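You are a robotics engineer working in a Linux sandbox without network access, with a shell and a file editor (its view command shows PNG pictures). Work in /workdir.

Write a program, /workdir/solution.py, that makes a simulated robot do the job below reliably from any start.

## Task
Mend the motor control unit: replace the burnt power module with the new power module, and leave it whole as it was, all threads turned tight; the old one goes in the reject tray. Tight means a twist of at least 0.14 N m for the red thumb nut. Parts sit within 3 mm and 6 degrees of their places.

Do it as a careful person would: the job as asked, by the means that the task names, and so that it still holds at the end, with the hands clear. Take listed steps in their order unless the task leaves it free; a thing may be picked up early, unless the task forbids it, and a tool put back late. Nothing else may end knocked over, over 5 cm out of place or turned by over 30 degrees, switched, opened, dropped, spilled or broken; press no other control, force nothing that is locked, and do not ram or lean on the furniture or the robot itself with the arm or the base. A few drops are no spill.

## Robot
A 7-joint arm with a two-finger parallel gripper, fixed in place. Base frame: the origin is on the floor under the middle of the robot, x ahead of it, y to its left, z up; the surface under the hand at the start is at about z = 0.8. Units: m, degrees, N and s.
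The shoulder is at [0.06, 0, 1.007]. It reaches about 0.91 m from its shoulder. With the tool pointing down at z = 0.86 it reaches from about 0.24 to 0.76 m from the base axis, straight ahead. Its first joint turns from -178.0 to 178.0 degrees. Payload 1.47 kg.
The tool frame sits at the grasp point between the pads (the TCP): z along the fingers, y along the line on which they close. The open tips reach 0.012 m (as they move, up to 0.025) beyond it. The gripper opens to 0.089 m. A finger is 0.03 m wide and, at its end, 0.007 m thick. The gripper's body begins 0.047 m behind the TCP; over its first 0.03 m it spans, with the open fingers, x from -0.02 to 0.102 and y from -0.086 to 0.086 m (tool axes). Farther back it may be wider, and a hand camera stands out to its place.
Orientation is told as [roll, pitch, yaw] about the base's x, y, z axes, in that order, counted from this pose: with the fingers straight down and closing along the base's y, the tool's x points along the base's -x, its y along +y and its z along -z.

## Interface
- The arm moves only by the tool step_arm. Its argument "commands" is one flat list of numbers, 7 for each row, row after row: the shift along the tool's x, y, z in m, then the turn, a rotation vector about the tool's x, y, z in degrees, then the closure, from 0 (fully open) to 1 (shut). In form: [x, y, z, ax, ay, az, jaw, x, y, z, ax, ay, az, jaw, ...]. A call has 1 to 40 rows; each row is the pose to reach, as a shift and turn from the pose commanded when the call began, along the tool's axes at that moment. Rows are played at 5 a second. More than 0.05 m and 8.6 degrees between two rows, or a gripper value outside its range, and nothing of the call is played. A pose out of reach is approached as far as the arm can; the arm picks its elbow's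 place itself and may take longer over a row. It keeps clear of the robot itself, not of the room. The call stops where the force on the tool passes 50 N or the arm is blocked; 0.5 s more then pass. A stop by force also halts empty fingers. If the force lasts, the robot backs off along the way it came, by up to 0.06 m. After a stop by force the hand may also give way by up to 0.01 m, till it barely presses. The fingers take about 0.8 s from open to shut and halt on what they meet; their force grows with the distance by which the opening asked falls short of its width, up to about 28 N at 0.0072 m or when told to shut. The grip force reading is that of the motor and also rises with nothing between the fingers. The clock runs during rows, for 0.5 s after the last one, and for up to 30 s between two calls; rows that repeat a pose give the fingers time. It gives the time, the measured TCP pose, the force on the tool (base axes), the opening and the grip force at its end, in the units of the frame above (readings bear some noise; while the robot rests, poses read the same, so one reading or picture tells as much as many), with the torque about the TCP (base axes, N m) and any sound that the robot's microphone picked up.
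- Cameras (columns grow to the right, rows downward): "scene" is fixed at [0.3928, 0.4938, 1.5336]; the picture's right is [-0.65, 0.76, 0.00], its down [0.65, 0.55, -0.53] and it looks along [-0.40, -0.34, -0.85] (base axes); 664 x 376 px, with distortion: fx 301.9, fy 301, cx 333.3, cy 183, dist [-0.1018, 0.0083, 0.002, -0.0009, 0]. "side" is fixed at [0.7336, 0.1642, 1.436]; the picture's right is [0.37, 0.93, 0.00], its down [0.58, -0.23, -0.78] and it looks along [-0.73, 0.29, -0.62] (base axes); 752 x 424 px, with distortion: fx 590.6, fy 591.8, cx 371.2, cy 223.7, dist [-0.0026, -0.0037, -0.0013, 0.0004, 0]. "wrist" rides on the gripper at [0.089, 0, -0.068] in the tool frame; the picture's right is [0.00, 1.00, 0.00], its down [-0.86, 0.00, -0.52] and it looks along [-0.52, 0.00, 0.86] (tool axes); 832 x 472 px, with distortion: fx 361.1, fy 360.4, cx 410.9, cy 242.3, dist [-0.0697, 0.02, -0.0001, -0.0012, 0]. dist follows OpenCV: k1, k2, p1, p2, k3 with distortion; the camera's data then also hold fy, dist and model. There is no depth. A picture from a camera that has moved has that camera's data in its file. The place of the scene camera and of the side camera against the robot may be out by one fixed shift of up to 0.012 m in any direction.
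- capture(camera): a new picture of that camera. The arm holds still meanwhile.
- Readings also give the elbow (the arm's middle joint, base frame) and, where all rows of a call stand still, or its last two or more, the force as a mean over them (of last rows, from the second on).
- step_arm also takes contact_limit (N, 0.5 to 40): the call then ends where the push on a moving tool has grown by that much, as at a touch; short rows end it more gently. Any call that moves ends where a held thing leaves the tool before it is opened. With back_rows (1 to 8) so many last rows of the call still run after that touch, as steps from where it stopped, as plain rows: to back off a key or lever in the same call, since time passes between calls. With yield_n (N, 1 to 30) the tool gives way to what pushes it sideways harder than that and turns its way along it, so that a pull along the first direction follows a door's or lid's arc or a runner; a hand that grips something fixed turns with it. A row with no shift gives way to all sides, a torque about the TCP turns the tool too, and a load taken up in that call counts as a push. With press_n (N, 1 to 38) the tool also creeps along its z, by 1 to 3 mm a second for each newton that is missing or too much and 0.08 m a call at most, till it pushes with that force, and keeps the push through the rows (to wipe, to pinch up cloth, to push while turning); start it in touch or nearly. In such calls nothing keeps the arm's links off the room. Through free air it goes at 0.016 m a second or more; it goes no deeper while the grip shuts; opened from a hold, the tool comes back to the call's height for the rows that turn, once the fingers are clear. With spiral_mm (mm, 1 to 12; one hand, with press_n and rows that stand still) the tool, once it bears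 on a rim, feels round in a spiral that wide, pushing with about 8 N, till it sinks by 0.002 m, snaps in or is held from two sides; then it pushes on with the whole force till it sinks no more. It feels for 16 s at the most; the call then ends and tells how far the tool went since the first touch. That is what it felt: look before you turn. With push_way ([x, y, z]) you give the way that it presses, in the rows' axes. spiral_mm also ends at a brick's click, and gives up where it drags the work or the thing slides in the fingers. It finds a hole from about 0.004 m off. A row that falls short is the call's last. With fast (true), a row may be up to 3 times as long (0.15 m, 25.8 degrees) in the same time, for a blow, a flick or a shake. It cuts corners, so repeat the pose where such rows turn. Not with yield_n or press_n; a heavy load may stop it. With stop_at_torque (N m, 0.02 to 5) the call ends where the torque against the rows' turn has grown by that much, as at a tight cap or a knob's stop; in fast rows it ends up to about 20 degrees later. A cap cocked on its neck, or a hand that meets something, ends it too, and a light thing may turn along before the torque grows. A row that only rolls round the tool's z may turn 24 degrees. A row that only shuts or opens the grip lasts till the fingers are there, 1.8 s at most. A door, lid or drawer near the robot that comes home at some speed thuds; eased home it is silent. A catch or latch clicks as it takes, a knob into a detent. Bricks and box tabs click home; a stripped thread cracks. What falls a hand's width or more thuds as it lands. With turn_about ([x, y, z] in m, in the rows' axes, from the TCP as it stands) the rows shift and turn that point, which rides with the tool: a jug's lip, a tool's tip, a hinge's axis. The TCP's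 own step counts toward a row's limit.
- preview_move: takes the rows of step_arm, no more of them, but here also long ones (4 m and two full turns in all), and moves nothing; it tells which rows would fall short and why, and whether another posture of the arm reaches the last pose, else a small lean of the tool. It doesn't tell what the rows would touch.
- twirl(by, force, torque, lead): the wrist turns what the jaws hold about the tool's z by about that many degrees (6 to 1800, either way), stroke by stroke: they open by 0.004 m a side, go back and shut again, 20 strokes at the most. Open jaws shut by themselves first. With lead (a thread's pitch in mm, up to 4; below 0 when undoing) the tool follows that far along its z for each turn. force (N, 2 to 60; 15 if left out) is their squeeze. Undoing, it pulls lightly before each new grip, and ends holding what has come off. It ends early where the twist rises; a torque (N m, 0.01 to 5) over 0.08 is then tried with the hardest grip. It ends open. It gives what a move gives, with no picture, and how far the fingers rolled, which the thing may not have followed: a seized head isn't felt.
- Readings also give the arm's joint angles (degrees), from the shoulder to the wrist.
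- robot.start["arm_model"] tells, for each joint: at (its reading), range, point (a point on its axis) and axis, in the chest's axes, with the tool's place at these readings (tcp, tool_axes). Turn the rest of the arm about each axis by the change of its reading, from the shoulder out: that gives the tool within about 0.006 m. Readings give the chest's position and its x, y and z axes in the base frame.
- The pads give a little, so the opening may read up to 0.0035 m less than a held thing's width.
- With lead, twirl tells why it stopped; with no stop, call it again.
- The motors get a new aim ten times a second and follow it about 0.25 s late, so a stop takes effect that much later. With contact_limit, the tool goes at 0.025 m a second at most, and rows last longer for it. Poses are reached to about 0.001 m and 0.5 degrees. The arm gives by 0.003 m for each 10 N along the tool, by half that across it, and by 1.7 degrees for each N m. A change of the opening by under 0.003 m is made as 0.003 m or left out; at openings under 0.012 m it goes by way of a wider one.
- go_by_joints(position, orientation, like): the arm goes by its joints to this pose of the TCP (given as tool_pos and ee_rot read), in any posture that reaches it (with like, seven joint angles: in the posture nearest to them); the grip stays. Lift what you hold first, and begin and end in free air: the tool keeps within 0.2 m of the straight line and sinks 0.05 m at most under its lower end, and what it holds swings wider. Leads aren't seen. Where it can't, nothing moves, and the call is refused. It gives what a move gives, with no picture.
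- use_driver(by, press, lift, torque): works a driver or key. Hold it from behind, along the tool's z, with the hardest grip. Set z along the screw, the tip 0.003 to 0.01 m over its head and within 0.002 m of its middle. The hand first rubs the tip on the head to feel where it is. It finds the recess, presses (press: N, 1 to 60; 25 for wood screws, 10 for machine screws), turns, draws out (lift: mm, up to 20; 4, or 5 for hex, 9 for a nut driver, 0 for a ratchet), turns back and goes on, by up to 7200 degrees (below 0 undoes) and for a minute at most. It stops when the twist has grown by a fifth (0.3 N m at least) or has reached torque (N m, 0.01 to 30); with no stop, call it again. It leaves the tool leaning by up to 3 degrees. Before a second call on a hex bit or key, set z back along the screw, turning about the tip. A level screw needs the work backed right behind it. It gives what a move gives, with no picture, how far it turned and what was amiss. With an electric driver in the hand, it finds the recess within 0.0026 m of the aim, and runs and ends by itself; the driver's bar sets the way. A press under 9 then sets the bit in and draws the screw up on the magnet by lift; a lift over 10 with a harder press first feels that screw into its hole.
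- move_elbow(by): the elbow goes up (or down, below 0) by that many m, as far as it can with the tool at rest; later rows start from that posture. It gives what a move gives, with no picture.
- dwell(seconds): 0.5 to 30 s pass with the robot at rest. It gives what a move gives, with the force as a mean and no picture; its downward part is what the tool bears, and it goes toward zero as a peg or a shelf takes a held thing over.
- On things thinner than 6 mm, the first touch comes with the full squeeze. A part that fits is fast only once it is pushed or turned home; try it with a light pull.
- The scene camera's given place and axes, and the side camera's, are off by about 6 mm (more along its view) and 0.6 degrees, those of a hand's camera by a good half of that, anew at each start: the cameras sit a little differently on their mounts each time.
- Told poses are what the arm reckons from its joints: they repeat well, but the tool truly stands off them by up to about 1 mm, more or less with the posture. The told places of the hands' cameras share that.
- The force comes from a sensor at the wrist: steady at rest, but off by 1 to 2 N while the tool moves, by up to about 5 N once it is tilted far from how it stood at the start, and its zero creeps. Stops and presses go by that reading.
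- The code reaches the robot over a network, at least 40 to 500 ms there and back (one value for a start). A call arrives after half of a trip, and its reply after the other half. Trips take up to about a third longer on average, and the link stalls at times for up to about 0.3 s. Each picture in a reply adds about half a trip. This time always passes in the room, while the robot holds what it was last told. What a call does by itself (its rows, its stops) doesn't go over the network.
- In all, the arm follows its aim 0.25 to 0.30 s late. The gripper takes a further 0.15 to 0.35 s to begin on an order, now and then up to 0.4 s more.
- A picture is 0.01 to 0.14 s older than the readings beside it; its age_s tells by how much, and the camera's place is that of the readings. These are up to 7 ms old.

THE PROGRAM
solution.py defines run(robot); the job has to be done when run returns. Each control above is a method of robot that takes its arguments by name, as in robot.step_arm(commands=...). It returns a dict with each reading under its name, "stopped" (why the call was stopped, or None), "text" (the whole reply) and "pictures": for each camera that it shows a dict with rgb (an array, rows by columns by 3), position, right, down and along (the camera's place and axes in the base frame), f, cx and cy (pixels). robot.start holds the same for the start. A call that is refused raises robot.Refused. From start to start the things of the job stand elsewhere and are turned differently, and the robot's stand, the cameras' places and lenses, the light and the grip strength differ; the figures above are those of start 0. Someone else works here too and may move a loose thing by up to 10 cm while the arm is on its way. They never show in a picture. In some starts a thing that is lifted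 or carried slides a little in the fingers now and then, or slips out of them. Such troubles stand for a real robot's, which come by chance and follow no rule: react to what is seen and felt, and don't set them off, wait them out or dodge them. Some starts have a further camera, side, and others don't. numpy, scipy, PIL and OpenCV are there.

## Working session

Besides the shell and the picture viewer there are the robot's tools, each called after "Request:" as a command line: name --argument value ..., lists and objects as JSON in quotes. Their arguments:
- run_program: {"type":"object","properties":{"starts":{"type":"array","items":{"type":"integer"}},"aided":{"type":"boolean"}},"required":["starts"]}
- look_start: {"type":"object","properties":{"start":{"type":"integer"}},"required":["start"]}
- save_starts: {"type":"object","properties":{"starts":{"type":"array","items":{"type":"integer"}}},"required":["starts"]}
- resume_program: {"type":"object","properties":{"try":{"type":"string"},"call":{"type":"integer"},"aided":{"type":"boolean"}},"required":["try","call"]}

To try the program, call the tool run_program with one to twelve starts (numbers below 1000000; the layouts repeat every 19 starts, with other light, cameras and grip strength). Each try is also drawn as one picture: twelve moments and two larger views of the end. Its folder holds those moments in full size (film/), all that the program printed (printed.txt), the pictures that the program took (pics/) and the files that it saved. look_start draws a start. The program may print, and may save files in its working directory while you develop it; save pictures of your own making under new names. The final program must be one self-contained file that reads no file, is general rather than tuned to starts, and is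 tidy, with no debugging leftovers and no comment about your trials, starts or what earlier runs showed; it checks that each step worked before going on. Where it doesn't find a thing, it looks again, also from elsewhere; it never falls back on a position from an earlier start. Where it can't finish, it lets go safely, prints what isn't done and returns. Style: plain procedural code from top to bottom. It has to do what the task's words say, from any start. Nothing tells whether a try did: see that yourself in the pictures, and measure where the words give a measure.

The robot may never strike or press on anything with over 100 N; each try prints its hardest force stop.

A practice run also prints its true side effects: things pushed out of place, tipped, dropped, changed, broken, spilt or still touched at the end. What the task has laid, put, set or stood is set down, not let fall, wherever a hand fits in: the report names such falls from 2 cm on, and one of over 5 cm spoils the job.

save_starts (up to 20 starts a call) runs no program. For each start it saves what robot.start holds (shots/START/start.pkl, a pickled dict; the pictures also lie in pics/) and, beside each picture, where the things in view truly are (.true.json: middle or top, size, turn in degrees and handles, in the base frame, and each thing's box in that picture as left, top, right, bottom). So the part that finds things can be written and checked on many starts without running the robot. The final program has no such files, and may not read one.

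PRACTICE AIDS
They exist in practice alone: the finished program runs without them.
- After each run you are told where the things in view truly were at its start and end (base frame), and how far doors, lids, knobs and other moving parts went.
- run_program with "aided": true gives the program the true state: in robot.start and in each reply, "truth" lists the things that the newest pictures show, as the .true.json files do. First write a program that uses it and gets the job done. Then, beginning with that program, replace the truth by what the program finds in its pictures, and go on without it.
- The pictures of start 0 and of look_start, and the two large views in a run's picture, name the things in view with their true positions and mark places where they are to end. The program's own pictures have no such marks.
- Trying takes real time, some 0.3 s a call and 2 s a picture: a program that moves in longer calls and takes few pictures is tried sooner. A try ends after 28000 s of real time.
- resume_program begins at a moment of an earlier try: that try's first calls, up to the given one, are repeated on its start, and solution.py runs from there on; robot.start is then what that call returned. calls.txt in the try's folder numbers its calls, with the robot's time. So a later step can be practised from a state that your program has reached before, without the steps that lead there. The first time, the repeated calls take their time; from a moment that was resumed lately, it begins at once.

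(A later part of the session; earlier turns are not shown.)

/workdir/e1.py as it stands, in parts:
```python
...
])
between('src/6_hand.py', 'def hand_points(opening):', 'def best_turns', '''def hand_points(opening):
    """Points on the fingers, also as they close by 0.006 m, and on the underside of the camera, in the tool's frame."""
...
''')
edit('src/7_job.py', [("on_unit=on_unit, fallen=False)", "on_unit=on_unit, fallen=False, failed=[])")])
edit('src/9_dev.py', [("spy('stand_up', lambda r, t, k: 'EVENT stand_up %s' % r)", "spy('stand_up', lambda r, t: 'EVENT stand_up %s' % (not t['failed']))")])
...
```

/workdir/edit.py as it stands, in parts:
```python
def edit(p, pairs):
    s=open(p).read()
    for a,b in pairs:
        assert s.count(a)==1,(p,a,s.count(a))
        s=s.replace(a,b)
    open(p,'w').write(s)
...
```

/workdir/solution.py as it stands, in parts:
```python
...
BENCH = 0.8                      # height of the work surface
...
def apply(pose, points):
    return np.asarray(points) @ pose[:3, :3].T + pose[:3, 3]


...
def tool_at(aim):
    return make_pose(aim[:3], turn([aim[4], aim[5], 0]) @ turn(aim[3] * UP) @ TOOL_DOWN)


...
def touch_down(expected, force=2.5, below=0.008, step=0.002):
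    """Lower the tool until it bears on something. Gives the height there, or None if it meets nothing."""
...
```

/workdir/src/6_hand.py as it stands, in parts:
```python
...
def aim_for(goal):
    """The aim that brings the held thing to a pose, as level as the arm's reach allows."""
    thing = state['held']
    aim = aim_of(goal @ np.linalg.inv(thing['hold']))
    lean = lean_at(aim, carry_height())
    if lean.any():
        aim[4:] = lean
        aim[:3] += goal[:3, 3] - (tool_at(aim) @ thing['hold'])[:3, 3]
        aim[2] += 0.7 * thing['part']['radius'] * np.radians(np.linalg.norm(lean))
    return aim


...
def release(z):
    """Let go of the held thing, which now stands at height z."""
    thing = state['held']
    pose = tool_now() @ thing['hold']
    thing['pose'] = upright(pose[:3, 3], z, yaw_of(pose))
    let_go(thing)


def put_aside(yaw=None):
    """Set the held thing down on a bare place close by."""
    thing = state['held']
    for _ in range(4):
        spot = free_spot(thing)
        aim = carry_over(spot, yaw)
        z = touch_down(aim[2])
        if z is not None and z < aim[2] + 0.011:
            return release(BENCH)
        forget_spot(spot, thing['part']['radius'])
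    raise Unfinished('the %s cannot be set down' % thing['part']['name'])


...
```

```bash
cd /workdir && cp -r src src_046 && python3 - <<'E'
from edit import edit
edit('src/6_hand.py',[("""        aim[2] += 0.7 * thing['part']['radius'] * np.radians(np.linalg.norm(lean))
""","""        aim[2] += goal[2, 3] - apply(tool_at(aim) @ thing['hold'], thing['part']['corners'])[:, 2].min()
"""),
("""        z = touch_down(aim[2])
        if z is not None and z < aim[2] + 0.011:
            return release(BENCH)
""","""        z = touch_down(aim[2], below=0.012)
        if z is not None and z < aim[2] + 0.011:
            return release(BENCH)
""")])
edit('src/7_job.py',[("""    z = touch_down(aim[2])
    if z is None or z > aim[2] + 0.011:
""","""    z = touch_down(aim[2], below=0.012)
    if z is None or z > aim[2] + 0.011:
""")])
E
bash mk.sh final; awk 'length>120 {print FILENAME": "FNR": "length}' solution.py; cat src/3_vision.py; cat src/9_dev.py
```

```text
1641 solution.py
# ---------------------------------------------------------------- pictures

def colours_of(rgb):
    logs = np.log(rgb + 8)
    return np.dstack([logs[..., 0] - logs[..., 1], logs[..., 1] - logs[..., 2], logs.mean(axis=2)])


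def camera_of(picture):
    axes = Rotation.from_matrix(np.c_[picture['right'], picture['down'], picture['along']]).as_matrix()
    return make_pose(picture['position'], axes)


def make_view(picture, opening=None):
    """A picture with its camera's pose and, for the hand camera, the tool's pose and the fingers in its way."""
    image = cv2.GaussianBlur(picture['rgb'].astype(np.float32), (0, 0), 0.8)
    view = dict(image=image, told=camera_of(picture), fingers=[], load=[],
                focal=np.array([picture['f'], picture.get('fy', picture['f'])]),
                centre=np.array([picture['cx'], picture['cy']]), dist=picture.get('dist', [0] * 5))
    view['camera'] = view['told']
    if opening is not None:
        view['tool'] = view['told'] @ np.linalg.inv(state['mount'])
        view['camera'] = nudged(view['told'], state['correction'])
        half, tip = opening / 2, np.interp(opening, [0.035, 0.065, 0.089], [0.0255, 0.022, 0.014])
        for side in (-1, 1):
            for inner, outer, front in ((0, 0.009, tip), (0.002, 0.016, tip - 0.017), (-0.002, 0.05, tip - 0.042)):
                span = sorted([side * (half + inner), side * (half + outer)])
                view['fingers'].append(np.array([[-0.016, 0.016], span, [-0.08, front]]))
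    return view


def project(view, points, camera=None):
    local = apply(np.linalg.inv(view['camera'] if camera is None else camera), points)
    depth = np.maximum(local[..., 2], 1e-3)
    x, y = np.clip(local[..., 0] / depth, -1.6, 1.6), np.clip(local[..., 1] / depth, -1.6, 1.6)
    k1, k2, p1, p2, k3 = view['dist']
    r2 = x * x + y * y
    gain = 1 + r2 * (k1 + r2 * (k2 + r2 * k3))
    return np.stack([x * gain + 2 * p1 * x * y + p2 * (r2 + 2 * x * x),
                     y * gain + p1 * (r2 + 2 * y * y) + 2 * p2 * x * y], -1) * view['focal'] + view['centre']


def blocked(points, eye, boxes):
    """Which points have one of the boxes between them and the eye."""
    hidden = np.zeros(points.shape[:-1], bool)
    for bounds in boxes:
        low, high = [(bounds[:, k] - points) / (eye - points + 1e-12) for k in (0, 1)]
        enter, leave = np.minimum(low, high).max(-1), np.maximum(low, high).min(-1)
        hidden |= (enter < leave) & (leave > 0) & (enter < 1)
    return hidden


def in_sight(view, points):
    pixels = project(view, points)
    rows, columns = view['image'].shape[:2]
    seen = ((pixels > 3) & (pixels < [columns - 4, rows - 4])).all(-1)
    if view['fingers']:
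        to_tool = np.linalg.inv(view['tool'])
        seen &= ~blocked(apply(to_tool, points), apply(to_tool, view['camera'][:3, 3]), view['fingers'] + view['load'])
    return seen


def sample(view, pixels):
    pixels = pixels.astype(np.float32)
    return cv2.remap(view['image'], pixels[..., 0], pixels[..., 1], cv2.INTER_LINEAR, borderMode=cv2.BORDER_REPLICATE)


def level_grid(middle, z, cells, cell):
    steps = np.arange(-cells, cells + 1) * cell
    xs, ys = np.meshgrid(middle[0] + steps, middle[1] + steps)
    return np.dstack([xs, ys, np.full_like(xs, z)])


def from_above(view, grid):
    """The picture's colours on a level grid, and which cells it shows."""
    return colours_of(sample(view, project(view, grid))), in_sight(view, grid)


def middle_of(part, pose):
    """The middle of the part's main face."""
    return apply(pose, [0, 0, part['plane']])


def draw(part, pose, eye, cells, cell, ground):
    """The part as the eye sees it, cast onto the level plane through its middle."""
    image = np.full((4 * cells + 2, 4 * cells + 2, 3), ground, np.float32)
    middle, own_eye = middle_of(part, pose), apply(np.linalg.inv(pose), eye) / MM

    def cast(outline, z):
        points = (outline @ pose[:3, :2].T + z * pose[:3, 2]) * MM + pose[:3, 3]
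        points = eye + (points - eye) * (middle[2] - eye[2]) / (points[:, 2:] - eye[2])
        return np.round((((points[:, :2] - middle[:2]) / cell + cells) * 2 + 0.5) * 16).astype(np.int32)

    def distance(prism):
        return abs(prism[1] - own_eye[2]), gap(prism[0].mean(axis=0), own_eye)

    for outline, bottom, top, top_colour, side_colour in sorted(part['prisms'], key=distance, reverse=True):
        lid = cast(outline, top)
        cv2.fillConvexPoly(image, cv2.convexHull(np.vstack([lid, cast(outline, bottom)])), side_colour, shift=4)
        if own_eye[2] > top:
            cv2.fillConvexPoly(image, lid, top_colour, shift=4)
    return cv2.resize(image, (2 * cells + 1, 2 * cells + 1), interpolation=cv2.INTER_AREA)


def soften(colours):
    return cv2.GaussianBlur(colours * WEIGHTS, (0, 0), 0.7)


def match(view, part, near, z, reach, yaws=None):
    """Best likeness (up to 1) and rough pose of the part standing at height z within reach of a place."""
    cell = part['radius'] / 36 if part['radius'] < 0.06 else 1.3 * MM
    cells = round((part['radius'] + 0.004) / cell)
    slack = int(np.ceil(reach / cell))
    grid = level_grid(near, z + part['plane'], cells + slack, cell)
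    image, seen = from_above(view, grid)
    if seen.mean() < 0.2:
        return 0.0, upright(near, z, 0)
    around = seen & (gap(grid, near) > part['radius'])
    ground = image[~seen] = np.median(image[around if around.any() else seen], axis=0)
    image = soften(image)

    def attempt(yaw):
        template = draw(part, upright(near, z, yaw), view['camera'][:3, 3], cells, cell, ground)
        scores = cv2.matchTemplate(image, soften(template), cv2.TM_CCOEFF_NORMED)
        _, score, _, (column, row) = cv2.minMaxLoc(scores)
        return score, yaw, column, row

    if yaws is None:
        yaws = np.arange(0, max(part['period'], 1), 6)
    best = max(map(attempt, yaws))
    if part['period']:
        best = max(map(attempt, best[1] + np.arange(-4.5, 5, 1.5)))
    score, yaw, column, row = best
    return score, upright(grid[row + cells, column + cells], z, yaw)


def grain(image):
    """Which way the edges of an image run, whatever their colour and nearly whatever their strength."""
    dx, dy = cv2.Sobel(image, -1, 1, 0), cv2.Sobel(image, -1, 0, 1)
    xx, yy, xy = (dx * dx).sum(axis=2), (dy * dy).sum(axis=2), (dx * dy).sum(axis=2)
    return np.dstack([xx - yy, 2 * xy]) / (xx + yy + 0.08)[..., None]


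def attitudes(part, step):
    """Axes for all the ways in which the part may lie, about a step apart."""
    if part is COVER:
        step *= 0.6
    return [turn(tilt * heading(side)) @ turn(yaw * UP)
            for tilt in np.arange(0, 45 if part is COVER else 181, step)
            for side in np.linspace(0, 360, int(360 * heading(tilt)[1] / step) + 1, endpoint=False)
            for yaw in np.arange(0, max(part['period'], 1), step)]


def matcher(views, part, middle, reach, depth, fineness):
    """Places round a middle, and a function of the part's axes: its likeness at each of them, in all views at once."""
    cell = part['radius'] / fineness
    cells, slack = round(1.3 * fineness), int((reach + depth) / cell) + 1
    grid = level_grid(middle, middle[2], cells + slack, cell)
    heights = middle[2] + np.linspace(-depth, depth, 11)
    places = np.vstack([level_grid(middle, z, int(reach / cell), cell).reshape(-1, 3) for z in heights])
    around = (gap(grid, middle) > part['radius']) & (gap(grid, middle) < max(reach, 1.4 * part['radius']))
    ring = cv2.getStructuringElement(cv2.MORPH_ELLIPSE, (2 * round(fineness / 8) + 1,) * 2)
    sights, witnesses = [], np.maximum(sum(in_sight(view, places) for view in views), 2)
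    for view in views:
        eye = view['camera'][:3, 3]
        image, seen = from_above(view, grid)
        ground = image[~seen] = np.median(image[seen & around if (seen & around).any() else around], axis=0)
        cast = eye + (places - eye) * (middle[2] - eye[2]) / (places[:, 2:] - eye[2])
        columns, rows = np.clip(np.round((cast[:, :2] - middle[:2]) / cell) + slack, 0, 2 * slack).astype(int).T
        sights.append((eye, ground, soften(image), grain(soften(image)), rows * (2 * slack + 1) + columns,
                       in_sight(view, places) / witnesses / 2))

    def likeness(axes):
        pose, total = make_pose(middle - part['plane'] * axes[:, 2], axes), 0
        for eye, ground, image, lines, index, weight in sights:
            template, alone = [soften(draw(part, pose, eye, cells, cell, colour)) for colour in (ground, ODD)]
            outline = grain(alone)
            mask = cv2.dilate(np.float32(np.abs(alone - ODD * WEIGHTS).sum(axis=2) > 0.4), ring)
            scores = cv2.matchTemplate(image, template, cv2.TM_CCOEFF_NORMED, mask=mask)
            scores[~(np.abs(scores) <= 1)] = 0
            scores += cv2.matchTemplate(lines, outline / np.sum(outline ** 2), cv2.TM_CCORR)
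            total += scores.ravel()[index] * weight
        return total

    return places, likeness


def match_any_way(views, part, middle):
    """Best likeness (up to 1) and pose of the part lying any way up close to a place."""
    def attempt(axes):
        scores = likeness(axes)
        return scores.max(), places[scores.argmax()], axes

    def improve(axes, steps):
        best = attempt(axes)
        for step in steps:
            for way in np.vstack([np.eye(3), -np.eye(3)]):
                best = max(best, attempt(best[2] @ turn(step * way)), key=lambda result: result[0])
        return best

    tries = attitudes(part, 22.5)
    for reach, fineness, steps, keep in ((0.02, 12, (), 30), (0.02, 14, (11, 6), 5), (0.008, 26, (5, 5, 2.5), 1)):
        places, likeness = matcher(views, part, middle, reach * (2 if part is COVER else 1), reach, fineness)
        results = sorted((improve(axes, steps) for axes in tries), key=lambda result: -result[0])
        tries = [axes for _, _, axes in results[:keep]]
        score, place, axes = results[0]
        middle = place if steps else middle
    return score, make_pose(place - part['plane'] * axes[:, 2], axes)


def steepest_drop(profiles, steps, reach):
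    """Where each profile falls fastest, near its middle by preference, and by how much."""
    drop, steps = profiles[:, :-4] - profiles[:, 4:], steps[3:-3]
    peaks = (drop[:, 1:-1] >= drop[:, :-2]) & (drop[:, 1:-1] > drop[:, 2:]) & (drop[:, 1:-1] > 0)
    best = np.argmax(peaks * drop[:, 1:-1] * np.exp(-0.5 * (steps / reach) ** 2), axis=1)
    index = np.arange(len(profiles))
    before, peak, after = [drop[index, best + k] for k in range(3)]
    shift = steps[best] + 0.25 * (before - after) / np.minimum(before - 2 * peak + after, -1e-6)
    return shift * peaks[index, best], peak * peaks[index, best]


def find_edges(view, part, pose, reach):
    """Where the part's edges truly lie, within reach (pixels) of where the pose puts them.

    Gives the part's points, their pixels, the edge normals and the number of points in sight.
    """
    table = part['edges']
    eye = apply(np.linalg.inv(pose), view['camera'][:3, 3])
    table = table[(np.sum((eye - table[:, :3]) * table[:, 6:9], axis=1) >= 0)
                  & ~blocked(table[:, :3], eye, part['blockers']) & in_sight(view, apply(pose, table[:, :3]))]
    if len(table) == 0:
        return np.zeros((0, 3)), np.zeros((0, 2)), np.zeros((0, 2)), 0
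    pixels = project(view, apply(pose, table[:, :3]))
    along = project(view, apply(pose, table[:, :3] + 1e-4 * table[:, 3:6])) - pixels
    along /= np.linalg.norm(along, axis=1, keepdims=True) + 1e-9
    outward = along[:, ::-1] * [-1, 1]

    def across(middles, steps):
        line = middles[:, None] + steps[:, None] * outward[:, None]
        return sum(sample(view, line + k * along[:, None]) for k in (-1, 0, 1)) / 3

    steps = np.arange(-reach - 2, reach + 2.1, 0.5)
    profile = colours_of(across(pixels, steps))
    usual = np.median(profile[:, :3] - profile[:, -3:], axis=(0, 1)) * WEIGHTS
    contrast = np.where(table[:, 9:].any(axis=1, keepdims=True), table[:, 9:],
                        usual * WEIGHTS / (np.linalg.norm(usual) + 1e-6))
    shift, drop = steepest_drop(np.einsum('nsc,nc->ns', profile, contrast), steps, reach)
    pixels += shift[:, None] * outward
    # Log colours pull an edge toward its darker side, so its exact place is taken from the plain ones.
    steps = np.arange(-3.5, 3.6, 0.5)
    profile = across(pixels, steps)
    shift, _ = steepest_drop(np.einsum('nsc,nc->ns', profile, profile[:, 3] - profile[:, -4]), steps, 2)
    pixels += shift[:, None] * outward
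    return table[drop > 0.08, :3], pixels[drop > 0.08], outward[drop > 0.08], len(table)


def misses(view, found, pose, camera=None):
    points, pixels, normals, _ = found
    return np.sum((project(view, apply(pose, points), camera) - pixels) * normals, axis=1)


def fit(views, part, pose, spread, reaches=(5, 3, 2)):
    """Fit the part's edges to the pictures. spread is the doubt in each shift (m) and turn (degrees).

    Gives the pose and the share of the edge points in sight that lie on an edge of the picture.
    """
    spread = np.array(spread, float)
    free = np.flatnonzero(spread)
    values, share = np.zeros(len(free)), 0.0

    def moved(scaled):
        change = np.zeros(6)
        change[free] = scaled * spread[free]
        return nudged(pose, change)

    def errors(scaled):
        return np.concatenate([misses(v, f, moved(scaled)) for v, f in zip(views, found)] + [0.5 * scaled])

    for reach in reaches:
        found = [find_edges(view, part, moved(values), reach) for view in views]
        if sum(len(f[0]) for f in found) < 6:
            return pose, 0.0
        result = least_squares(errors, values, loss='cauchy', f_scale=reach / 4, max_nfev=15)
        values = result.x
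        share = np.sum(np.abs(result.fun[:-len(free)]) < 1.2) / sum(f[3] for f in found)
    return moved(values), share


def standing(part, doubt=0.004):
    """The spread of a part that stands flat at a known height."""
    return [doubt, doubt, 0, 0, 0, 3 if part['period'] else 0]


def calibrate(views, poses):
    """Find how the hand camera truly sits on its mount, from several views of the cover."""
    found = [find_edges(view, COVER, pose, 2) for view, pose in zip(views, poses)]
    first = upright(poses[0][:3, 3], BENCH + 0.026, yaw_of(poses[0]))
    spread = np.array([0.004] * 3 + [0.4] * 3 + [0.01, 0.01, 2])

    def unpack(scaled):
        values = scaled * spread
        return values[:6], nudged(first, [values[6], values[7], 0, 0, 0, values[8]])

    def errors(scaled):
        correction, cover = unpack(scaled)
        return np.concatenate([misses(v, f, cover, nudged(v['told'], correction)) for v, f in zip(views, found)]
                              + [3 * scaled])

    result = least_squares(errors, np.zeros(9), loss='soft_l1', f_scale=2)
    return (*unpack(result.x), np.median(np.abs(result.fun)))




# ---- development logging (not part of the final file)
import pickle, time, inspect, traceback
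LOG = open('log.txt', 'w', buffering=1)
def log(*a): print(*a, file=LOG)
STD = ('clock','tool_pos','ee_rot','contact_force','wrist_torque','gripper_width','grasp_force','joint angles','elbow','chest position','chest axes',"joints allow a turn about the tool's z of",'mean force','stops so far','truth')
DEV = dict(n=0, truth=None)
def caller():
    names = [f.function for f in inspect.stack(0) if f.function not in ('caller','call','play','move','<genexpr>','<listcomp>','wrapped','look','move_z')]
    return '<'.join(names[:2])
def p3(p): return '(%.1f %.1f %.1f)' % tuple(np.array(p[:3]) * 1e3)
TRUE = {'cover':'control unit cover','unit':'motor control unit','new module':'power module','burnt module':'burnt power module','nut':'red thumb nut','reject tray':'reject tray'}
def err(part, pose):
    if pose is None: return 'None'
    o = '%s y%.1f t%.1f' % (p3(pose[:3, 3]), yaw_of(pose), tilt_of(pose))
    ts = [t for t in DEV['truth'] or [] if t['name'] == TRUE.get(part['name']) and 'centre' in t]
    if ts:
        t = min(ts, key=lambda t: gap(t['centre'], pose[:3, 3]))
        c = apply(pose, [0, 0, part['top'] / 2])
        o += ' ERR%s y%.0f tt%s' % (p3(c - t['centre']), wrap(yaw_of(pose) - t['yaw'], part['period'] or 1), t.get('tilt'))
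    return o
class Spy:
    def __init__(self, robot): self.robot = robot; self.start = robot.start; self.Refused = robot.Refused
    def __getattr__(self, name):
        def call(**kw):
            r = getattr(self.robot, name)(**kw); DEV['n'] += 1; who = caller()
            if r.get('truth'): DEV['truth'] = r['truth']
            if name == 'capture':
                log(f"[{DEV['n']}] PIC {who}")
                pickle.dump(dict(pic=r['pictures']['wrist'], r={k: v for k, v in {**state['reply'], **r}.items() if k != 'pictures'}, truth=r.get('truth'),
                                 corr=state.get('correction'), mount=state['mount'], things={k: {a: b for a, b in t.items() if a != 'part'} for k, t in things.items()}),
                            open(f"p{DEV['n']:03d}.pkl", 'wb'))
                return r
            ex = [l.split(';')[0][:90].replace('the force on the tool changed by as much as was asked', 'TOUCH') for l in r['text'].split('\n') if l and l.split(':')[0] not in STD and not l.startswith('the hardest')]
            j = r['joint angles']
            log(f"[{DEV['n']}]", who, r['clock'], p3(r['tool_pos']), 'r', *r['ee_rot'], 'F', *r['contact_force'], 'Tz', r['wrist_torque'][2], 'w', r['gripper_width'], *(['g', r['grasp_force']] if who.startswith('set_jaws<take') else []), 'j7', j[6], *ex)
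            return r
        return call
def spy(name, tell):
    inner = globals()[name]
    def wrapped(*a, **k):
        r = inner(*a, **k); log('  *', name, tell(r, *a, **k)); return r
    globals()[name] = wrapped
_match, _fit = match, fit
def match(*a, **k):
    r = _match(*a, **k); DEV['score'] = r[0]; return r
def fit(*a, **k):
    r = _fit(*a, **k); DEV.setdefault('shares', []).append(round(float(r[1]), 2)); return r
def shares(): return DEV.pop('shares', [])
spy('recognise', lambda r, v, t, p: '%s sc%.2f %s %s' % (t['part']['name'], DEV['score'], shares(), err(t['part'], r)))
spy('guesses', lambda r, v, t, h=None: '%s %s' % (t['part']['name'], [p3(p[:3, 3]) for p in r[:4]]))
spy('calibrate', lambda r, *a: '%s %s med %.2f %s %s' % (p3(r[0]), np.round(r[0][3:], 2), r[2], err(COVER, r[1]), shares()))
spy('note_hold', lambda r, t, a: '%s %s %s %s' % (t['part']['name'], p3(t['hold'][:3, 3]), shares(), err(t['part'], tool_now() @ t['hold'])))
spy('slide', lambda r, v: '%.1f %s %s %s' % (r * 1e3, p3(state['held']['hold'][:3, 3]), shares(), err(state['held']['part'], v['tool'] @ state['held']['hold'])))
spy('free_spot', lambda r, t: '%s %s' % (t['part']['name'], p3(r)))
spy('examine', lambda r, p, m: 'EXAM %s at %s sc%.2f %s' % (p['name'], p3(m), r[0], err(p, r[1])))
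spy('best_places', lambda r, t, *a: [(round(float(s), 2), p3(p)) for s, p in r])
spy('stand_up', lambda r, t: 'EVENT stand_up %s' % (not t['failed']))
spy('measure_stud', lambda r, n: 'None' if r is None else '%s hole%s %s' % (p3(r), p3(r - hole(n['side'])), shares()))
spy('touch_down', lambda r, e, **k: 'None' if r is None else '%+.1f' % ((r - e) * 1e3))
spy('comes_free', lambda r: r)
spy('note_slip', lambda r: 'EVENT')
spy('tighten', lambda r, n: '%s z%.1f' % (r, n['pose'][2, 3] * 1e3))
spy('unscrew', lambda r, n: '%s z%.1f' % (r, n['pose'][2, 3] * 1e3))
_work_at, _run = work_at, run
def work_at(step, thing):
    def logged(t):
        log('== STEP', step.__name__, 'at call', DEV['n'])
        pickle.dump(dict(state={k: v for k, v in state.items() if k not in ('robot', 'reply', 'held')}, things={k: dict(t, part=t['part']['name']) for k, t in things.items()}), open(f"s{DEV['n']:03d}.pkl", 'wb'))
        try: r = step(t)
        except Stuck: log('== EVENT stuck'); raise
        if not r: log('== EVENT again', step.__name__)
        return r
    try: _work_at(logged, thing)
    except Unfinished as e:
        log('== EVENT failed', e); raise
    except Exception as e:
        log('== EVENT failed', traceback.format_exc()[-900:]); raise
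def run(robot):
    t0 = time.process_time()
    _run(Spy(robot)); log('cpu', time.process_time() - t0)
```

Request:
run_program --starts '[117,118,119,120,121,122,123,124,125,126,127,128]'

```text
start 117: the program ran to its end; ended at 638 s after 351 calls; force stops 0; side effects: none; picture: runs/047_start117/film.png
truly, at the start (base frame, m): motor control unit middle [0.392, 0.344, 0.83], turned 38.0 degrees; control unit cover middle [0.392, 0.344, 0.847], turned 38.0 degrees; power module middle [0.557, 0.358, 0.812], turned -74.0 degrees; red thumb nut middle [0.349, 0.311, 0.858], turned 38.0 degrees; red thumb nut middle [0.436, 0.378, 0.858], turned 38.0 degrees; reject tray top [0.452, 0.508, 0.802], turned -15.0 degrees; reject tray middle [0.452, 0.508, 0.808], turned -15.0 degrees; tested parts tray middle [0.31, 0.555, 0.808], turned 0.0 degrees
truly, at the end (base frame, m): motor control unit middle [0.391, 0.343, 0.83], turned 38.0 degrees; control unit cover middle [0.39, 0.343, 0.847], turned 38.0 degrees; power module middle [0.384, 0.338, 0.828], turned 38.0 degrees; red thumb nut middle [0.347, 0.31, 0.858], turned 116.0 degrees; red thumb nut middle [0.434, 0.377, 0.858], turned 142.0 degrees; burnt power module middle [0.452, 0.508, 0.814], turned 43.0 degrees; reject tray top [0.452, 0.508, 0.802], turned -15.0 degrees; reject tray middle [0.452, 0.508, 0.808], turned -15.0 degrees; tested parts tray middle [0.31, 0.555, 0.808], turned 0.0 degrees; flux pen middle [0.371, 0.625, 0.806], turned -90.0 degrees; parts scale tare button middle [0.177, 0.563, 0.819], slid to -0.0 (shut 0.0, open 0.002); soldering iron middle [0.54, 0.723, 0.838], turned 0.0 degrees; iron cord middle [0.622, 0.65, 0.808]; soldering tile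 middle [0.37, 0.71, 0.803], turned 0.0 degrees; load switch board middle [0.37, 0.714, 0.808], turned 0.0 degrees; iron stand middle [0.54, 0.733, 0.824], turned 0.0 degrees
truly, parts that move: parts scale tare button slides from 0 (shut) to 2 (open) mm: -0 at the start, -0 to -0 on the way, -0 at the end; solder reel turns from 0 (shut) to 360 (open) degrees: -0 at the start, -0 to -0 on the way, -0 at the end
The unit is mended and closed.

start 118: the program ran to its end; ended at 756 s after 369 calls; force stops 0; side effects: none; picture: runs/047_start118/film.png
truly, at the start (base frame, m): motor control unit middle [0.237, 0.472, 0.83], turned 7.0 degrees; control unit cover middle [0.237, 0.472, 0.847], turned 7.0 degrees; power module middle [0.52, 0.432, 0.812], turned 106.0 degrees; red thumb nut middle [0.182, 0.466, 0.858], turned 7.0 degrees; red thumb nut middle [0.291, 0.479, 0.858], turned 7.0 degrees; reject tray top [0.41, 0.646, 0.802], turned -16.0 degrees
truly, at the end (base frame, m): motor control unit middle [0.237, 0.471, 0.83], turned 7.0 degrees; control unit cover middle [0.237, 0.471, 0.847], turned 7.0 degrees; power module middle [0.229, 0.47, 0.828], turned 7.0 degrees; red thumb nut middle [0.182, 0.464, 0.858], turned 122.0 degrees; red thumb nut middle [0.291, 0.478, 0.858], turned 137.0 degrees; burnt power module middle [0.409, 0.647, 0.814], turned -2.0 degrees; reject tray top [0.411, 0.646, 0.802], turned -16.0 degrees; reject tray middle [0.411, 0.646, 0.808], turned -16.0 degrees; tested parts tray middle [0.26, 0.705, 0.808], turned 0.0 degrees; parts scale tare button middle [0.127, 0.713, 0.819], slid to -0.0 (shut 0.0, open 0.002); flux pen middle [0.321, 0.775, 0.806], turned -90.0 degrees; parts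 scale middle [0.085, 0.775, 0.809], turned 0.0 degrees; soldering tile middle [0.32, 0.86, 0.803], turned 0.0 degrees; load switch board middle [0.32, 0.864, 0.808], turned 0.0 degrees
truly, parts that move: parts scale tare button slides from 0 (shut) to 2 (open) mm: -0 at the start, -0 to -0 on the way, -0 at the end; solder reel turns from 0 (shut) to 360 (open) degrees: -0 at the start, -0 to -0 on the way, -0 at the end
The unit is mended and closed.

start 119: the program ran to its end; ended at 643 s after 355 calls; force stops 0; side effects: none; picture: runs/047_start119/film.png
truly, at the start (base frame, m): motor control unit middle [0.371, 0.38, 0.83], turned 8.0 degrees; control unit cover middle [0.371, 0.38, 0.847], turned 8.0 degrees; power module middle [0.509, 0.322, 0.812], turned -124.0 degrees; red thumb nut middle [0.317, 0.372, 0.858], turned 8.0 degrees; red thumb nut middle [0.426, 0.388, 0.858], turned 8.0 degrees; reject tray top [0.567, 0.431, 0.802], turned 108.0 degrees; reject tray middle [0.567, 0.431, 0.808], turned 108.0 degrees
truly, at the end (base frame, m): motor control unit middle [0.371, 0.379, 0.83], turned 9.0 degrees; control unit cover middle [0.372, 0.38, 0.847], turned 9.0 degrees; power module middle [0.363, 0.378, 0.828], turned 9.0 degrees; red thumb nut middle [0.317, 0.371, 0.858], turned 1.0 degrees; red thumb nut middle [0.426, 0.388, 0.858], turned 112.0 degrees; burnt power module middle [0.568, 0.431, 0.814], turned -3.0 degrees; reject tray top [0.567, 0.431, 0.802], turned 108.0 degrees; reject tray middle [0.567, 0.431, 0.808], turned 108.0 degrees; tested parts tray middle [0.26, 0.605, 0.808], turned 0.0 degrees; flux pen middle [0.321, 0.675, 0.806], turned -90.0 degrees; iron cord middle [0.572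, 0.7, 0.808]; soldering iron middle [0.49, 0.773, 0.838], turned 0.0 degrees; parts scale tare button middle [0.127, 0.613, 0.819], slid to -0.0 (shut 0.0, open 0.002); soldering tile middle [0.32, 0.76, 0.803], turned 0.0 degrees; load switch board middle [0.32, 0.764, 0.808], turned 0.0 degrees
truly, parts that move: parts scale tare button slides from 0 (shut) to 2 (open) mm: -0 at the start, -0 to -0 on the way, -0 at the end; solder reel turns from 0 (shut) to 360 (open) degrees: -0 at the start, -0 to -0 on the way, -0 at the end
The unit is mended and closed.

start 120: the program ran to its end; ended at 644 s after 358 calls; force stops 0; side effects: none; picture: runs/047_start120/film.png
truly, at the start (base frame, m): motor control unit middle [0.337, 0.436, 0.83], turned 8.0 degrees; control unit cover middle [0.337, 0.436, 0.847], turned 8.0 degrees; power module middle [0.488, 0.38, 0.812], turned 37.0 degrees; red thumb nut middle [0.283, 0.428, 0.858], turned 8.0 degrees; red thumb nut middle [0.391, 0.444, 0.858], turned 8.0 degrees; reject tray top [0.467, 0.641, 0.802], turned 24.0 degrees; parts scale tare button middle [0.177, 0.663, 0.819], slid to -0.0 (shut 0.0, open 0.002); parts scale middle [0.135, 0.725, 0.809], turned 0.0 degrees; mini speaker middle [-0.113, 0.725, 0.805], turned 5.0 degrees; speaker lead middle [-0.167, 0.722, 0.804]; microphone board middle [-0.119, 0.755, 0.804], turned 2.0 degrees
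truly, at the end (base frame, m): motor control unit middle [0.338, 0.436, 0.83], turned 7.0 degrees; control unit cover middle [0.338, 0.436, 0.847], turned 6.0 degrees; power module middle [0.33, 0.435, 0.828], turned 6.0 degrees; red thumb nut middle [0.283, 0.429, 0.858], turned 117.0 degrees; red thumb nut middle [0.392, 0.442, 0.858], turned -12.0 degrees; burnt power module middle [0.461, 0.638, 0.814], turned 5.0 degrees; reject tray top [0.467, 0.641, 0.802], turned 24.0 degrees; reject tray middle [0.467, 0.641, 0.808], turned 24.0 degrees; tested parts tray middle [0.31, 0.655, 0.808], turned 0.0 degrees; flux pen middle [0.371, 0.725, 0.806], turned -90.0 degrees; parts scale tare button middle [0.177, 0.663, 0.819], slid to -0.0 (shut 0.0, open 0.002); soldering tile middle [0.37, 0.81, 0.803], turned 0.0 degrees; load switch board middle [0.37, 0.814, 0.808], turned 0.0 degrees; soldering iron middle [0.54, 0.823, 0.838], turned 0.0 degrees; parts scale middle [0.135, 0.725, 0.809], turned 0.0 degrees; iron cord middle [0.622, 0.75, 0.808]
truly, parts that move: parts scale tare button slides from 0 (shut) to 2 (open) mm: -0 at the start, -0 to -0 on the way, -0 at the end; solder reel turns from 0 (shut) to 360 (open) degrees: -0 at the start, -0 to -0 on the way, -0 at the end
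The unit is mended and closed.

start 121: the program ran to its end; ended at 700 s after 366 calls; force stops 0; side effects: none; picture: runs/047_start121/film.png
truly, at the start (base frame, m): motor control unit middle [0.311, 0.333, 0.83], turned 40.0 degrees; control unit cover middle [0.311, 0.333, 0.847], turned 40.0 degrees; power module middle [0.565, 0.25, 0.812], turned -85.0 degrees; red thumb nut middle [0.269, 0.298, 0.858], turned 40.0 degrees; red thumb nut middle [0.354, 0.368, 0.858], turned 40.0 degrees; reject tray top [0.409, 0.525, 0.802], turned 3.0 degrees; parts scale tare button middle [0.127, 0.563, 0.819], slid to -0.0 (shut 0.0, open 0.002); parts scale middle [0.085, 0.625, 0.809], turned 0.0 degrees; tested parts tray middle [0.26, 0.555, 0.808], turned 0.0 degrees; mini speaker middle [-0.163, 0.625, 0.805], turned 5.0 degrees; kit tray middle [0.06, 0.775, 0.808], turned 0.0 degrees; microphone board middle [-0.169, 0.655, 0.804], turned 2.0 degrees; solder reel middle [0.215, 0.785, 0.84], turned to -0.0 degrees (shut 0.0, open 360.0); flux pen middle [0.321, 0.625, 0.806], turned -90.0 degrees; carrier board middle [-0.161, 0.71, 0.815], turned 2.0 degrees; amplifier board middle [-0.205, 0.653, 0.804], turned 4.0 degrees
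truly, at the end (base frame, m): motor control unit middle [0.311, 0.333, 0.83], turned 40.0 degrees; control unit cover middle [0.31, 0.334, 0.847], turned 40.0 degrees; power module middle [0.305, 0.328, 0.828], turned 40.0 degrees; red thumb nut middle [0.269, 0.298, 0.858], turned 16.0 degrees; red thumb nut middle [0.353, 0.369, 0.858], turned 160.0 degrees; burnt power module middle [0.408, 0.527, 0.814], turned 42.0 degrees; reject tray top [0.409, 0.525, 0.802], turned 3.0 degrees; reject tray middle [0.409, 0.525, 0.808], turned 3.0 degrees; tested parts tray middle [0.26, 0.555, 0.808], turned 0.0 degrees; flux pen middle [0.321, 0.625, 0.806], turned -90.0 degrees; parts scale tare button middle [0.127, 0.563, 0.819], slid to -0.0 (shut 0.0, open 0.002); soldering iron middle [0.49, 0.723, 0.838], turned 0.0 degrees; soldering tile middle [0.32, 0.71, 0.803], turned 0.0 degrees; load switch board middle [0.32, 0.714, 0.808], turned 0.0 degrees; iron cord middle [0.572, 0.65, 0.808]; parts scale middle [0.085, 0.625, 0.809], turned 0.0 degrees
truly, parts that move: parts scale tare button slides from 0 (shut) to 2 (open) mm: -0 at the start, -0 to -0 on the way, -0 at the end; solder reel turns from 0 (shut) to 360 (open) degrees: -0 at the start, -0 to -0 on the way, -0 at the end
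The unit is mended and closed.

start 122: the program ran to its end; ended at 653 s after 374 calls; force stops 0; side effects: none; picture: runs/047_start122/film.png
truly, at the start (base frame, m): motor control unit middle [0.295, 0.411, 0.83], turned -42.0 degrees; control unit cover middle [0.295, 0.411, 0.847], turned -42.0 degrees; power module middle [0.473, 0.331, 0.812], turned 154.0 degrees; red thumb nut middle [0.254, 0.448, 0.858], turned -42.0 degrees; red thumb nut middle [0.336, 0.374, 0.858], turned -42.0 degrees; reject tray top [0.413, 0.579, 0.802], turned 15.0 degrees; parts scale tare button middle [0.127, 0.613, 0.819], slid to -0.0 (shut 0.0, open 0.002); tested parts tray middle [0.26, 0.605, 0.808], turned 0.0 degrees; reject tray middle [0.413, 0.579, 0.808], turned 15.0 degrees
truly, at the end (base frame, m): motor control unit middle [0.293, 0.409, 0.83], turned -42.0 degrees; control unit cover middle [0.293, 0.409, 0.847], turned -42.0 degrees; power module middle [0.287, 0.415, 0.828], turned -42.0 degrees; red thumb nut middle [0.252, 0.446, 0.858], turned 41.0 degrees; red thumb nut middle [0.334, 0.373, 0.858], turned -59.0 degrees; burnt power module middle [0.412, 0.578, 0.814], turned -45.0 degrees; reject tray top [0.413, 0.579, 0.802], turned 15.0 degrees; tested parts tray middle [0.26, 0.605, 0.808], turned 0.0 degrees; parts scale tare button middle [0.127, 0.613, 0.819], slid to -0.0 (shut 0.0, open 0.002); reject tray middle [0.413, 0.579, 0.808], turned 15.0 degrees; flux pen middle [0.321, 0.675, 0.806], turned -90.0 degrees; parts scale middle [0.085, 0.675, 0.809], turned 0.0 degrees; soldering tile middle [0.32, 0.76, 0.803], turned 0.0 degrees; load switch board middle [0.32, 0.764, 0.808], turned 0.0 degrees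; soldering iron middle [0.49, 0.773, 0.838], turned 0.0 degrees; solder reel middle [0.215, 0.835, 0.84], turned to -0.0 degrees (shut 0.0, open 360.0)
truly, parts that move: parts scale tare button slides from 0 (shut) to 2 (open) mm: -0 at the start, -0 to -0 on the way, -0 at the end; solder reel turns from 0 (shut) to 360 (open) degrees: -0 at the start, -0 to -0 on the way, -0 at the end
The unit is mended and closed.

start 123: the program ran to its end; ended at 601 s after 356 calls; force stops 0; side effects: none; picture: runs/047_start123/film.png
truly, at the start (base frame, m): motor control unit middle [0.212, 0.422, 0.83], turned -62.0 degrees; control unit cover middle [0.212, 0.422, 0.847], turned -62.0 degrees; power module middle [0.475, 0.387, 0.812], turned -5.0 degrees; red thumb nut middle [0.186, 0.471, 0.858], turned -62.0 degrees; red thumb nut middle [0.238, 0.374, 0.858], turned -62.0 degrees; reject tray top [0.313, 0.584, 0.802], turned -16.0 degrees; reject tray middle [0.313, 0.584, 0.808], turned -16.0 degrees; tested parts tray middle [0.16, 0.605, 0.808], turned 0.0 degrees; iron cord middle [0.472, 0.7, 0.808]; flux pen middle [0.221, 0.675, 0.806], turned -90.0 degrees
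truly, at the end (base frame, m): motor control unit middle [0.21, 0.418, 0.83], turned -61.0 degrees; control unit cover middle [0.21, 0.419, 0.847], turned -61.0 degrees; power module middle [0.206, 0.425, 0.828], turned -61.0 degrees; red thumb nut middle [0.183, 0.466, 0.858], turned 48.0 degrees; red thumb nut middle [0.236, 0.37, 0.858], turned -8.0 degrees; burnt power module middle [0.314, 0.584, 0.814], turned -66.0 degrees; reject tray top [0.313, 0.584, 0.802], turned -16.0 degrees; tested parts tray middle [0.16, 0.605, 0.808], turned 0.0 degrees; reject tray middle [0.313, 0.584, 0.808], turned -16.0 degrees; parts scale tare button middle [0.027, 0.613, 0.819], slid to -0.0 (shut 0.0, open 0.002); flux pen middle [0.221, 0.675, 0.806], turned -90.0 degrees; parts scale middle [-0.015, 0.675, 0.809], turned 0.0 degrees; soldering tile middle [0.22, 0.76, 0.803], turned 0.0 degrees; load switch board middle [0.22, 0.764, 0.808], turned 0.0 degrees; soldering iron middle [0.39, 0.773, 0.838], turned 0.0 degrees; solder reel middle [0.115, 0.835, 0.84], turned to -0.0 degrees (shut 0.0, open 360.0)
truly, parts that move: parts scale tare button slides from 0 (shut) to 2 (open) mm: -0 at the start, -0 to -0 on the way, -0 at the end; solder reel turns from 0 (shut) to 360 (open) degrees: -0 at the start, -0 to -0 on the way, -0 at the end
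The unit is mended and closed.

start 124: the program ran to its end; ended at 765 s after 384 calls; force stops 0; side effects: none; picture: runs/047_start124/film.png
truly, at the start (base frame, m): motor control unit middle [0.248, 0.33, 0.83], turned -11.0 degrees; control unit cover middle [0.248, 0.33, 0.847], turned -11.0 degrees; power module middle [0.383, 0.28, 0.812], turned 172.0 degrees; red thumb nut middle [0.194, 0.34, 0.858], turned -11.0 degrees; red thumb nut middle [0.302, 0.319, 0.858], turned -11.0 degrees; reject tray top [0.491, 0.368, 0.802], turned 21.0 degrees; parts scale tare button middle [0.077, 0.563, 0.819], slid to -0.0 (shut 0.0, open 0.002); parts scale middle [0.035, 0.625, 0.809], turned 0.0 degrees; tested parts tray middle [0.21, 0.555, 0.808], turned 0.0 degrees; flux pen middle [0.271, 0.625, 0.806], turned -90.0 degrees; mini speaker middle [-0.213, 0.625, 0.805], turned 5.0 degrees; microphone board middle [-0.219, 0.655, 0.804], turned 2.0 degrees
truly, at the end (base frame, m): motor control unit middle [0.249, 0.33, 0.83], turned -11.0 degrees; control unit cover middle [0.249, 0.331, 0.847], turned -11.0 degrees; power module middle [0.241, 0.332, 0.828], turned -11.0 degrees; red thumb nut middle [0.195, 0.341, 0.858], turned -35.0 degrees; red thumb nut middle [0.303, 0.32, 0.858], turned -24.0 degrees; burnt power module middle [0.491, 0.368, 0.814], turned -32.0 degrees; reject tray top [0.491, 0.368, 0.802], turned 21.0 degrees; tested parts tray middle [0.21, 0.555, 0.808], turned 0.0 degrees; parts scale tare button middle [0.077, 0.563, 0.819], slid to -0.0 (shut 0.0, open 0.002); flux pen middle [0.271, 0.625, 0.806], turned -90.0 degrees; reject tray middle [0.491, 0.368, 0.808], turned 21.0 degrees;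 parts scale middle [0.035, 0.625, 0.809], turned 0.0 degrees; soldering tile middle [0.27, 0.71, 0.803], turned 0.0 degrees; load switch board middle [0.27, 0.714, 0.808], turned 0.0 degrees
truly, parts that move: parts scale tare button slides from 0 (shut) to 2 (open) mm: -0 at the start, -0 to -0 on the way, -0 at the end; solder reel turns from 0 (shut) to 360 (open) degrees: -0 at the start, -0 to -0 on the way, -0 at the end
The unit is mended and closed.

start 125: the program ran to its end; ended at 660 s after 366 calls; force stops 0; side effects: none; picture: runs/047_start125/film.png
truly, at the start (base frame, m): motor control unit middle [0.25, 0.547, 0.83], turned 17.0 degrees; control unit cover middle [0.25, 0.547, 0.847], turned 17.0 degrees; power module middle [0.298, 0.411, 0.812], turned 174.0 degrees; red thumb nut middle [0.198, 0.531, 0.858], turned 17.0 degrees; red thumb nut middle [0.303, 0.563, 0.858], turned 17.0 degrees; reject tray top [0.368, 0.705, 0.802], turned -6.0 degrees; parts scale tare button middle [0.077, 0.713, 0.819], slid to -0.0 (shut 0.0, open 0.002)
truly, at the end (base frame, m): motor control unit middle [0.249, 0.547, 0.83], turned 17.0 degrees; control unit cover middle [0.249, 0.547, 0.847], turned 17.0 degrees; power module middle [0.241, 0.545, 0.828], turned 17.0 degrees; red thumb nut middle [0.196, 0.532, 0.858], turned 11.0 degrees; red thumb nut middle [0.302, 0.563, 0.858], turned 120.0 degrees; burnt power module middle [0.366, 0.702, 0.814], turned 6.0 degrees; reject tray top [0.368, 0.705, 0.802], turned -6.0 degrees; reject tray middle [0.368, 0.705, 0.808], turned -6.0 degrees; tested parts tray middle [0.21, 0.705, 0.808], turned 0.0 degrees; flux pen middle [0.271, 0.775, 0.806], turned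 -90.0 degrees; parts scale tare button middle [0.077, 0.713, 0.819], slid to -0.0 (shut 0.0, open 0.002); soldering tile middle [0.27, 0.86, 0.803], turned 0.0 degrees; soldering iron middle [0.44, 0.873, 0.838], turned 0.0 degrees; load switch board middle [0.27, 0.864, 0.808], turned 0.0 degrees; iron cord middle [0.522, 0.8, 0.808]; parts scale middle [0.035, 0.775, 0.809], turned 0.0 degrees
truly, parts that move: parts scale tare button slides from 0 (shut) to 2 (open) mm: -0 at the start, -0 to -0 on the way, -0 at the end; solder reel turns from 0 (shut) to 360 (open) degrees: -0 at the start, -0 to -0 on the way, -0 at the end
The unit is mended and closed.

start 126: the program ran to its end; ended at 623 s after 349 calls; force stops 0; side effects: none; picture: runs/047_start126/film.png
truly, at the start (base frame, m): motor control unit middle [0.43, 0.373, 0.83], turned -15.0 degrees; control unit cover middle [0.43, 0.373, 0.847], turned -15.0 degrees; power module middle [0.552, 0.357, 0.812], turned -73.0 degrees; red thumb nut middle [0.377, 0.387, 0.858], turned -15.0 degrees; red thumb nut middle [0.483, 0.359, 0.858], turned -15.0 degrees; reject tray top [0.395, 0.558, 0.802], turned 8.0 degrees; reject tray middle [0.395, 0.558, 0.808], turned 8.0 degrees; tested parts tray middle [0.26, 0.605, 0.808], turned 0.0 degrees
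truly, at the end (base frame, m): motor control unit middle [0.429, 0.371, 0.83], turned -15.0 degrees; control unit cover middle [0.429, 0.372, 0.847], turned -15.0 degrees; power module middle [0.421, 0.374, 0.828], turned -15.0 degrees; red thumb nut middle [0.375, 0.385, 0.858], turned 93.0 degrees; red thumb nut middle [0.482, 0.357, 0.858], turned -26.0 degrees; burnt power module middle [0.395, 0.558, 0.814], turned -3.0 degrees; reject tray top [0.395, 0.558, 0.802], turned 8.0 degrees; reject tray middle [0.395, 0.558, 0.808], turned 8.0 degrees; tested parts tray middle [0.26, 0.605, 0.808], turned 0.0 degrees; flux pen middle [0.321, 0.675, 0.806], turned -90.0 degrees; parts scale tare button middle [0.127, 0.613, 0.819], slid to -0.0 (shut 0.0, open 0.002); iron cord middle [0.572, 0.7, 0.808]; soldering iron middle [0.49, 0.773, 0.838], turned 0.0 degrees; soldering tile middle [0.32, 0.76, 0.803], turned 0.0 degrees; load switch board middle [0.32, 0.764, 0.808], turned 0.0 degrees
truly, parts that move: parts scale tare button slides from 0 (shut) to 2 (open) mm: -0 at the start, -0 to -0 on the way, -0 at the end; solder reel turns from 0 (shut) to 360 (open) degrees: -0 at the start, -0 to -0 on the way, -0 at the end
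The unit is mended and closed.

start 127: the program ran to its end; ended at 606 s after 349 calls; force stops 0; side effects: none; picture: runs/047_start127/film.png
truly, at the start (base frame, m): motor control unit middle [0.323, 0.47, 0.83], turned -26.0 degrees; control unit cover middle [0.323, 0.47, 0.847], turned -26.0 degrees; power module middle [0.173, 0.482, 0.812], turned 7.0 degrees; red thumb nut middle [0.273, 0.495, 0.858], turned -26.0 degrees; red thumb nut middle [0.372, 0.446, 0.858], turned -26.0 degrees; reject tray top [0.253, 0.632, 0.802], turned -32.0 degrees
truly, at the end (base frame, m): motor control unit middle [0.322, 0.469, 0.83], turned -26.0 degrees; control unit cover middle [0.322, 0.469, 0.847], turned -26.0 degrees; power module middle [0.315, 0.473, 0.828], turned -26.0 degrees; red thumb nut middle [0.273, 0.493, 0.858], turned 62.0 degrees; red thumb nut middle [0.372, 0.445, 0.858], turned -12.0 degrees; burnt power module middle [0.252, 0.632, 0.814], turned -15.0 degrees; reject tray top [0.253, 0.633, 0.802], turned -32.0 degrees; reject tray middle [0.253, 0.633, 0.808], turned -32.0 degrees; tested parts tray middle [0.11, 0.705, 0.808], turned 0.0 degrees; flux pen middle [0.171, 0.775, 0.806], turned -90.0 degrees; iron cord middle [0.422, 0.8, 0.808]; soldering iron middle [0.34, 0.873, 0.838], turned 0.0 degrees; parts scale tare button middle [-0.023, 0.713, 0.819], slid to -0.0 (shut 0.0, open 0.002); soldering tile middle [0.17, 0.86, 0.803], turned 0.0 degrees; load switch board middle [0.17, 0.864, 0.808], turned 0.0 degrees
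truly, parts that move: parts scale tare button slides from 0 (shut) to 2 (open) mm: -0 at the start, -0 to -0 on the way, -0 at the end
The unit is mended and closed.

start 128: the program ran to its end; ended at 652 s after 356 calls; force stops 0; side effects: none; picture: runs/047_start128/film.png
truly, at the start (base frame, m): motor control unit middle [0.315, 0.318, 0.83], turned 11.0 degrees; control unit cover middle [0.315, 0.318, 0.847], turned 11.0 degrees; power module middle [0.456, 0.355, 0.812], turned 95.0 degrees; red thumb nut middle [0.261, 0.307, 0.858], turned 11.0 degrees; red thumb nut middle [0.369, 0.328, 0.858], turned 11.0 degrees; reject tray top [0.346, 0.531, 0.802], turned -21.0 degrees; tested parts tray middle [0.21, 0.555, 0.808], turned 0.0 degrees; parts scale tare button middle [0.077, 0.563, 0.819], slid to -0.0 (shut 0.0, open 0.002); reject tray middle [0.346, 0.531, 0.808], turned -21.0 degrees; flux pen middle [0.271, 0.625, 0.806], turned -90.0 degrees; parts scale middle [0.035, 0.625, 0.809], turned 0.0 degrees
truly, at the end (base frame, m): motor control unit middle [0.314, 0.316, 0.83], turned 12.0 degrees; control unit cover middle [0.314, 0.316, 0.847], turned 12.0 degrees; power module middle [0.306, 0.314, 0.828], turned 12.0 degrees; red thumb nut middle [0.26, 0.305, 0.858], turned 7.0 degrees; red thumb nut middle [0.368, 0.327, 0.858], turned 131.0 degrees; burnt power module middle [0.346, 0.53, 0.814], turned 21.0 degrees; reject tray top [0.347, 0.531, 0.802], turned -21.0 degrees; reject tray middle [0.347, 0.531, 0.808], turned -21.0 degrees; tested parts tray middle [0.21, 0.555, 0.808], turned 0.0 degrees; flux pen middle [0.271, 0.625, 0.806], turned -90.0 degrees; iron cord middle [0.522, 0.65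, 0.808]; parts scale tare button middle [0.077, 0.563, 0.819], slid to -0.0 (shut 0.0, open 0.002); soldering iron middle [0.44, 0.723, 0.838], turned 0.0 degrees
truly, parts that move: parts scale tare button slides from 0 (shut) to 2 (open) mm: -0 at the start, -0 to -0 on the way, -0 at the end; solder reel turns from 0 (shut) to 360 (open) degrees: -0 at the start, -0 to -0 on the way, -0 at the end
The unit is mended and closed.
```

```bash
cd /workdir && cp solution.py x/final_047.py && cp -r src src_047 && ls runs/047_start117 runs/047_start117/film && tail -12 runs/047_start117/calls.txt | cut -c1-260 && cat runs/047_start117/printed.txt | head
```

```text
runs/047_start117:
calls.txt
film
film.png
pics
printed.txt
solution.py

runs/047_start117/film:
00_0s.png
01_36s.png
02_68s.png
03_92s.png
04_118s.png
05_156s.png
06_206s.png
07_259s.png
08_322s.png
09_402s.png
10_528s.png
11_638s.png
340 625.7 s step_arm
341 627.0 s step_arm
342 627.9 s step_arm
343 628.8 s step_arm
344 629.7 s step_arm
345 630.6 s step_arm
346 631.6 s step_arm
347 632.9 s step_arm
348 634.2 s step_arm
349 635.5 s step_arm
350 636.4 s step_arm
351 637.9 s step_arm
The unit is mended and closed.
```

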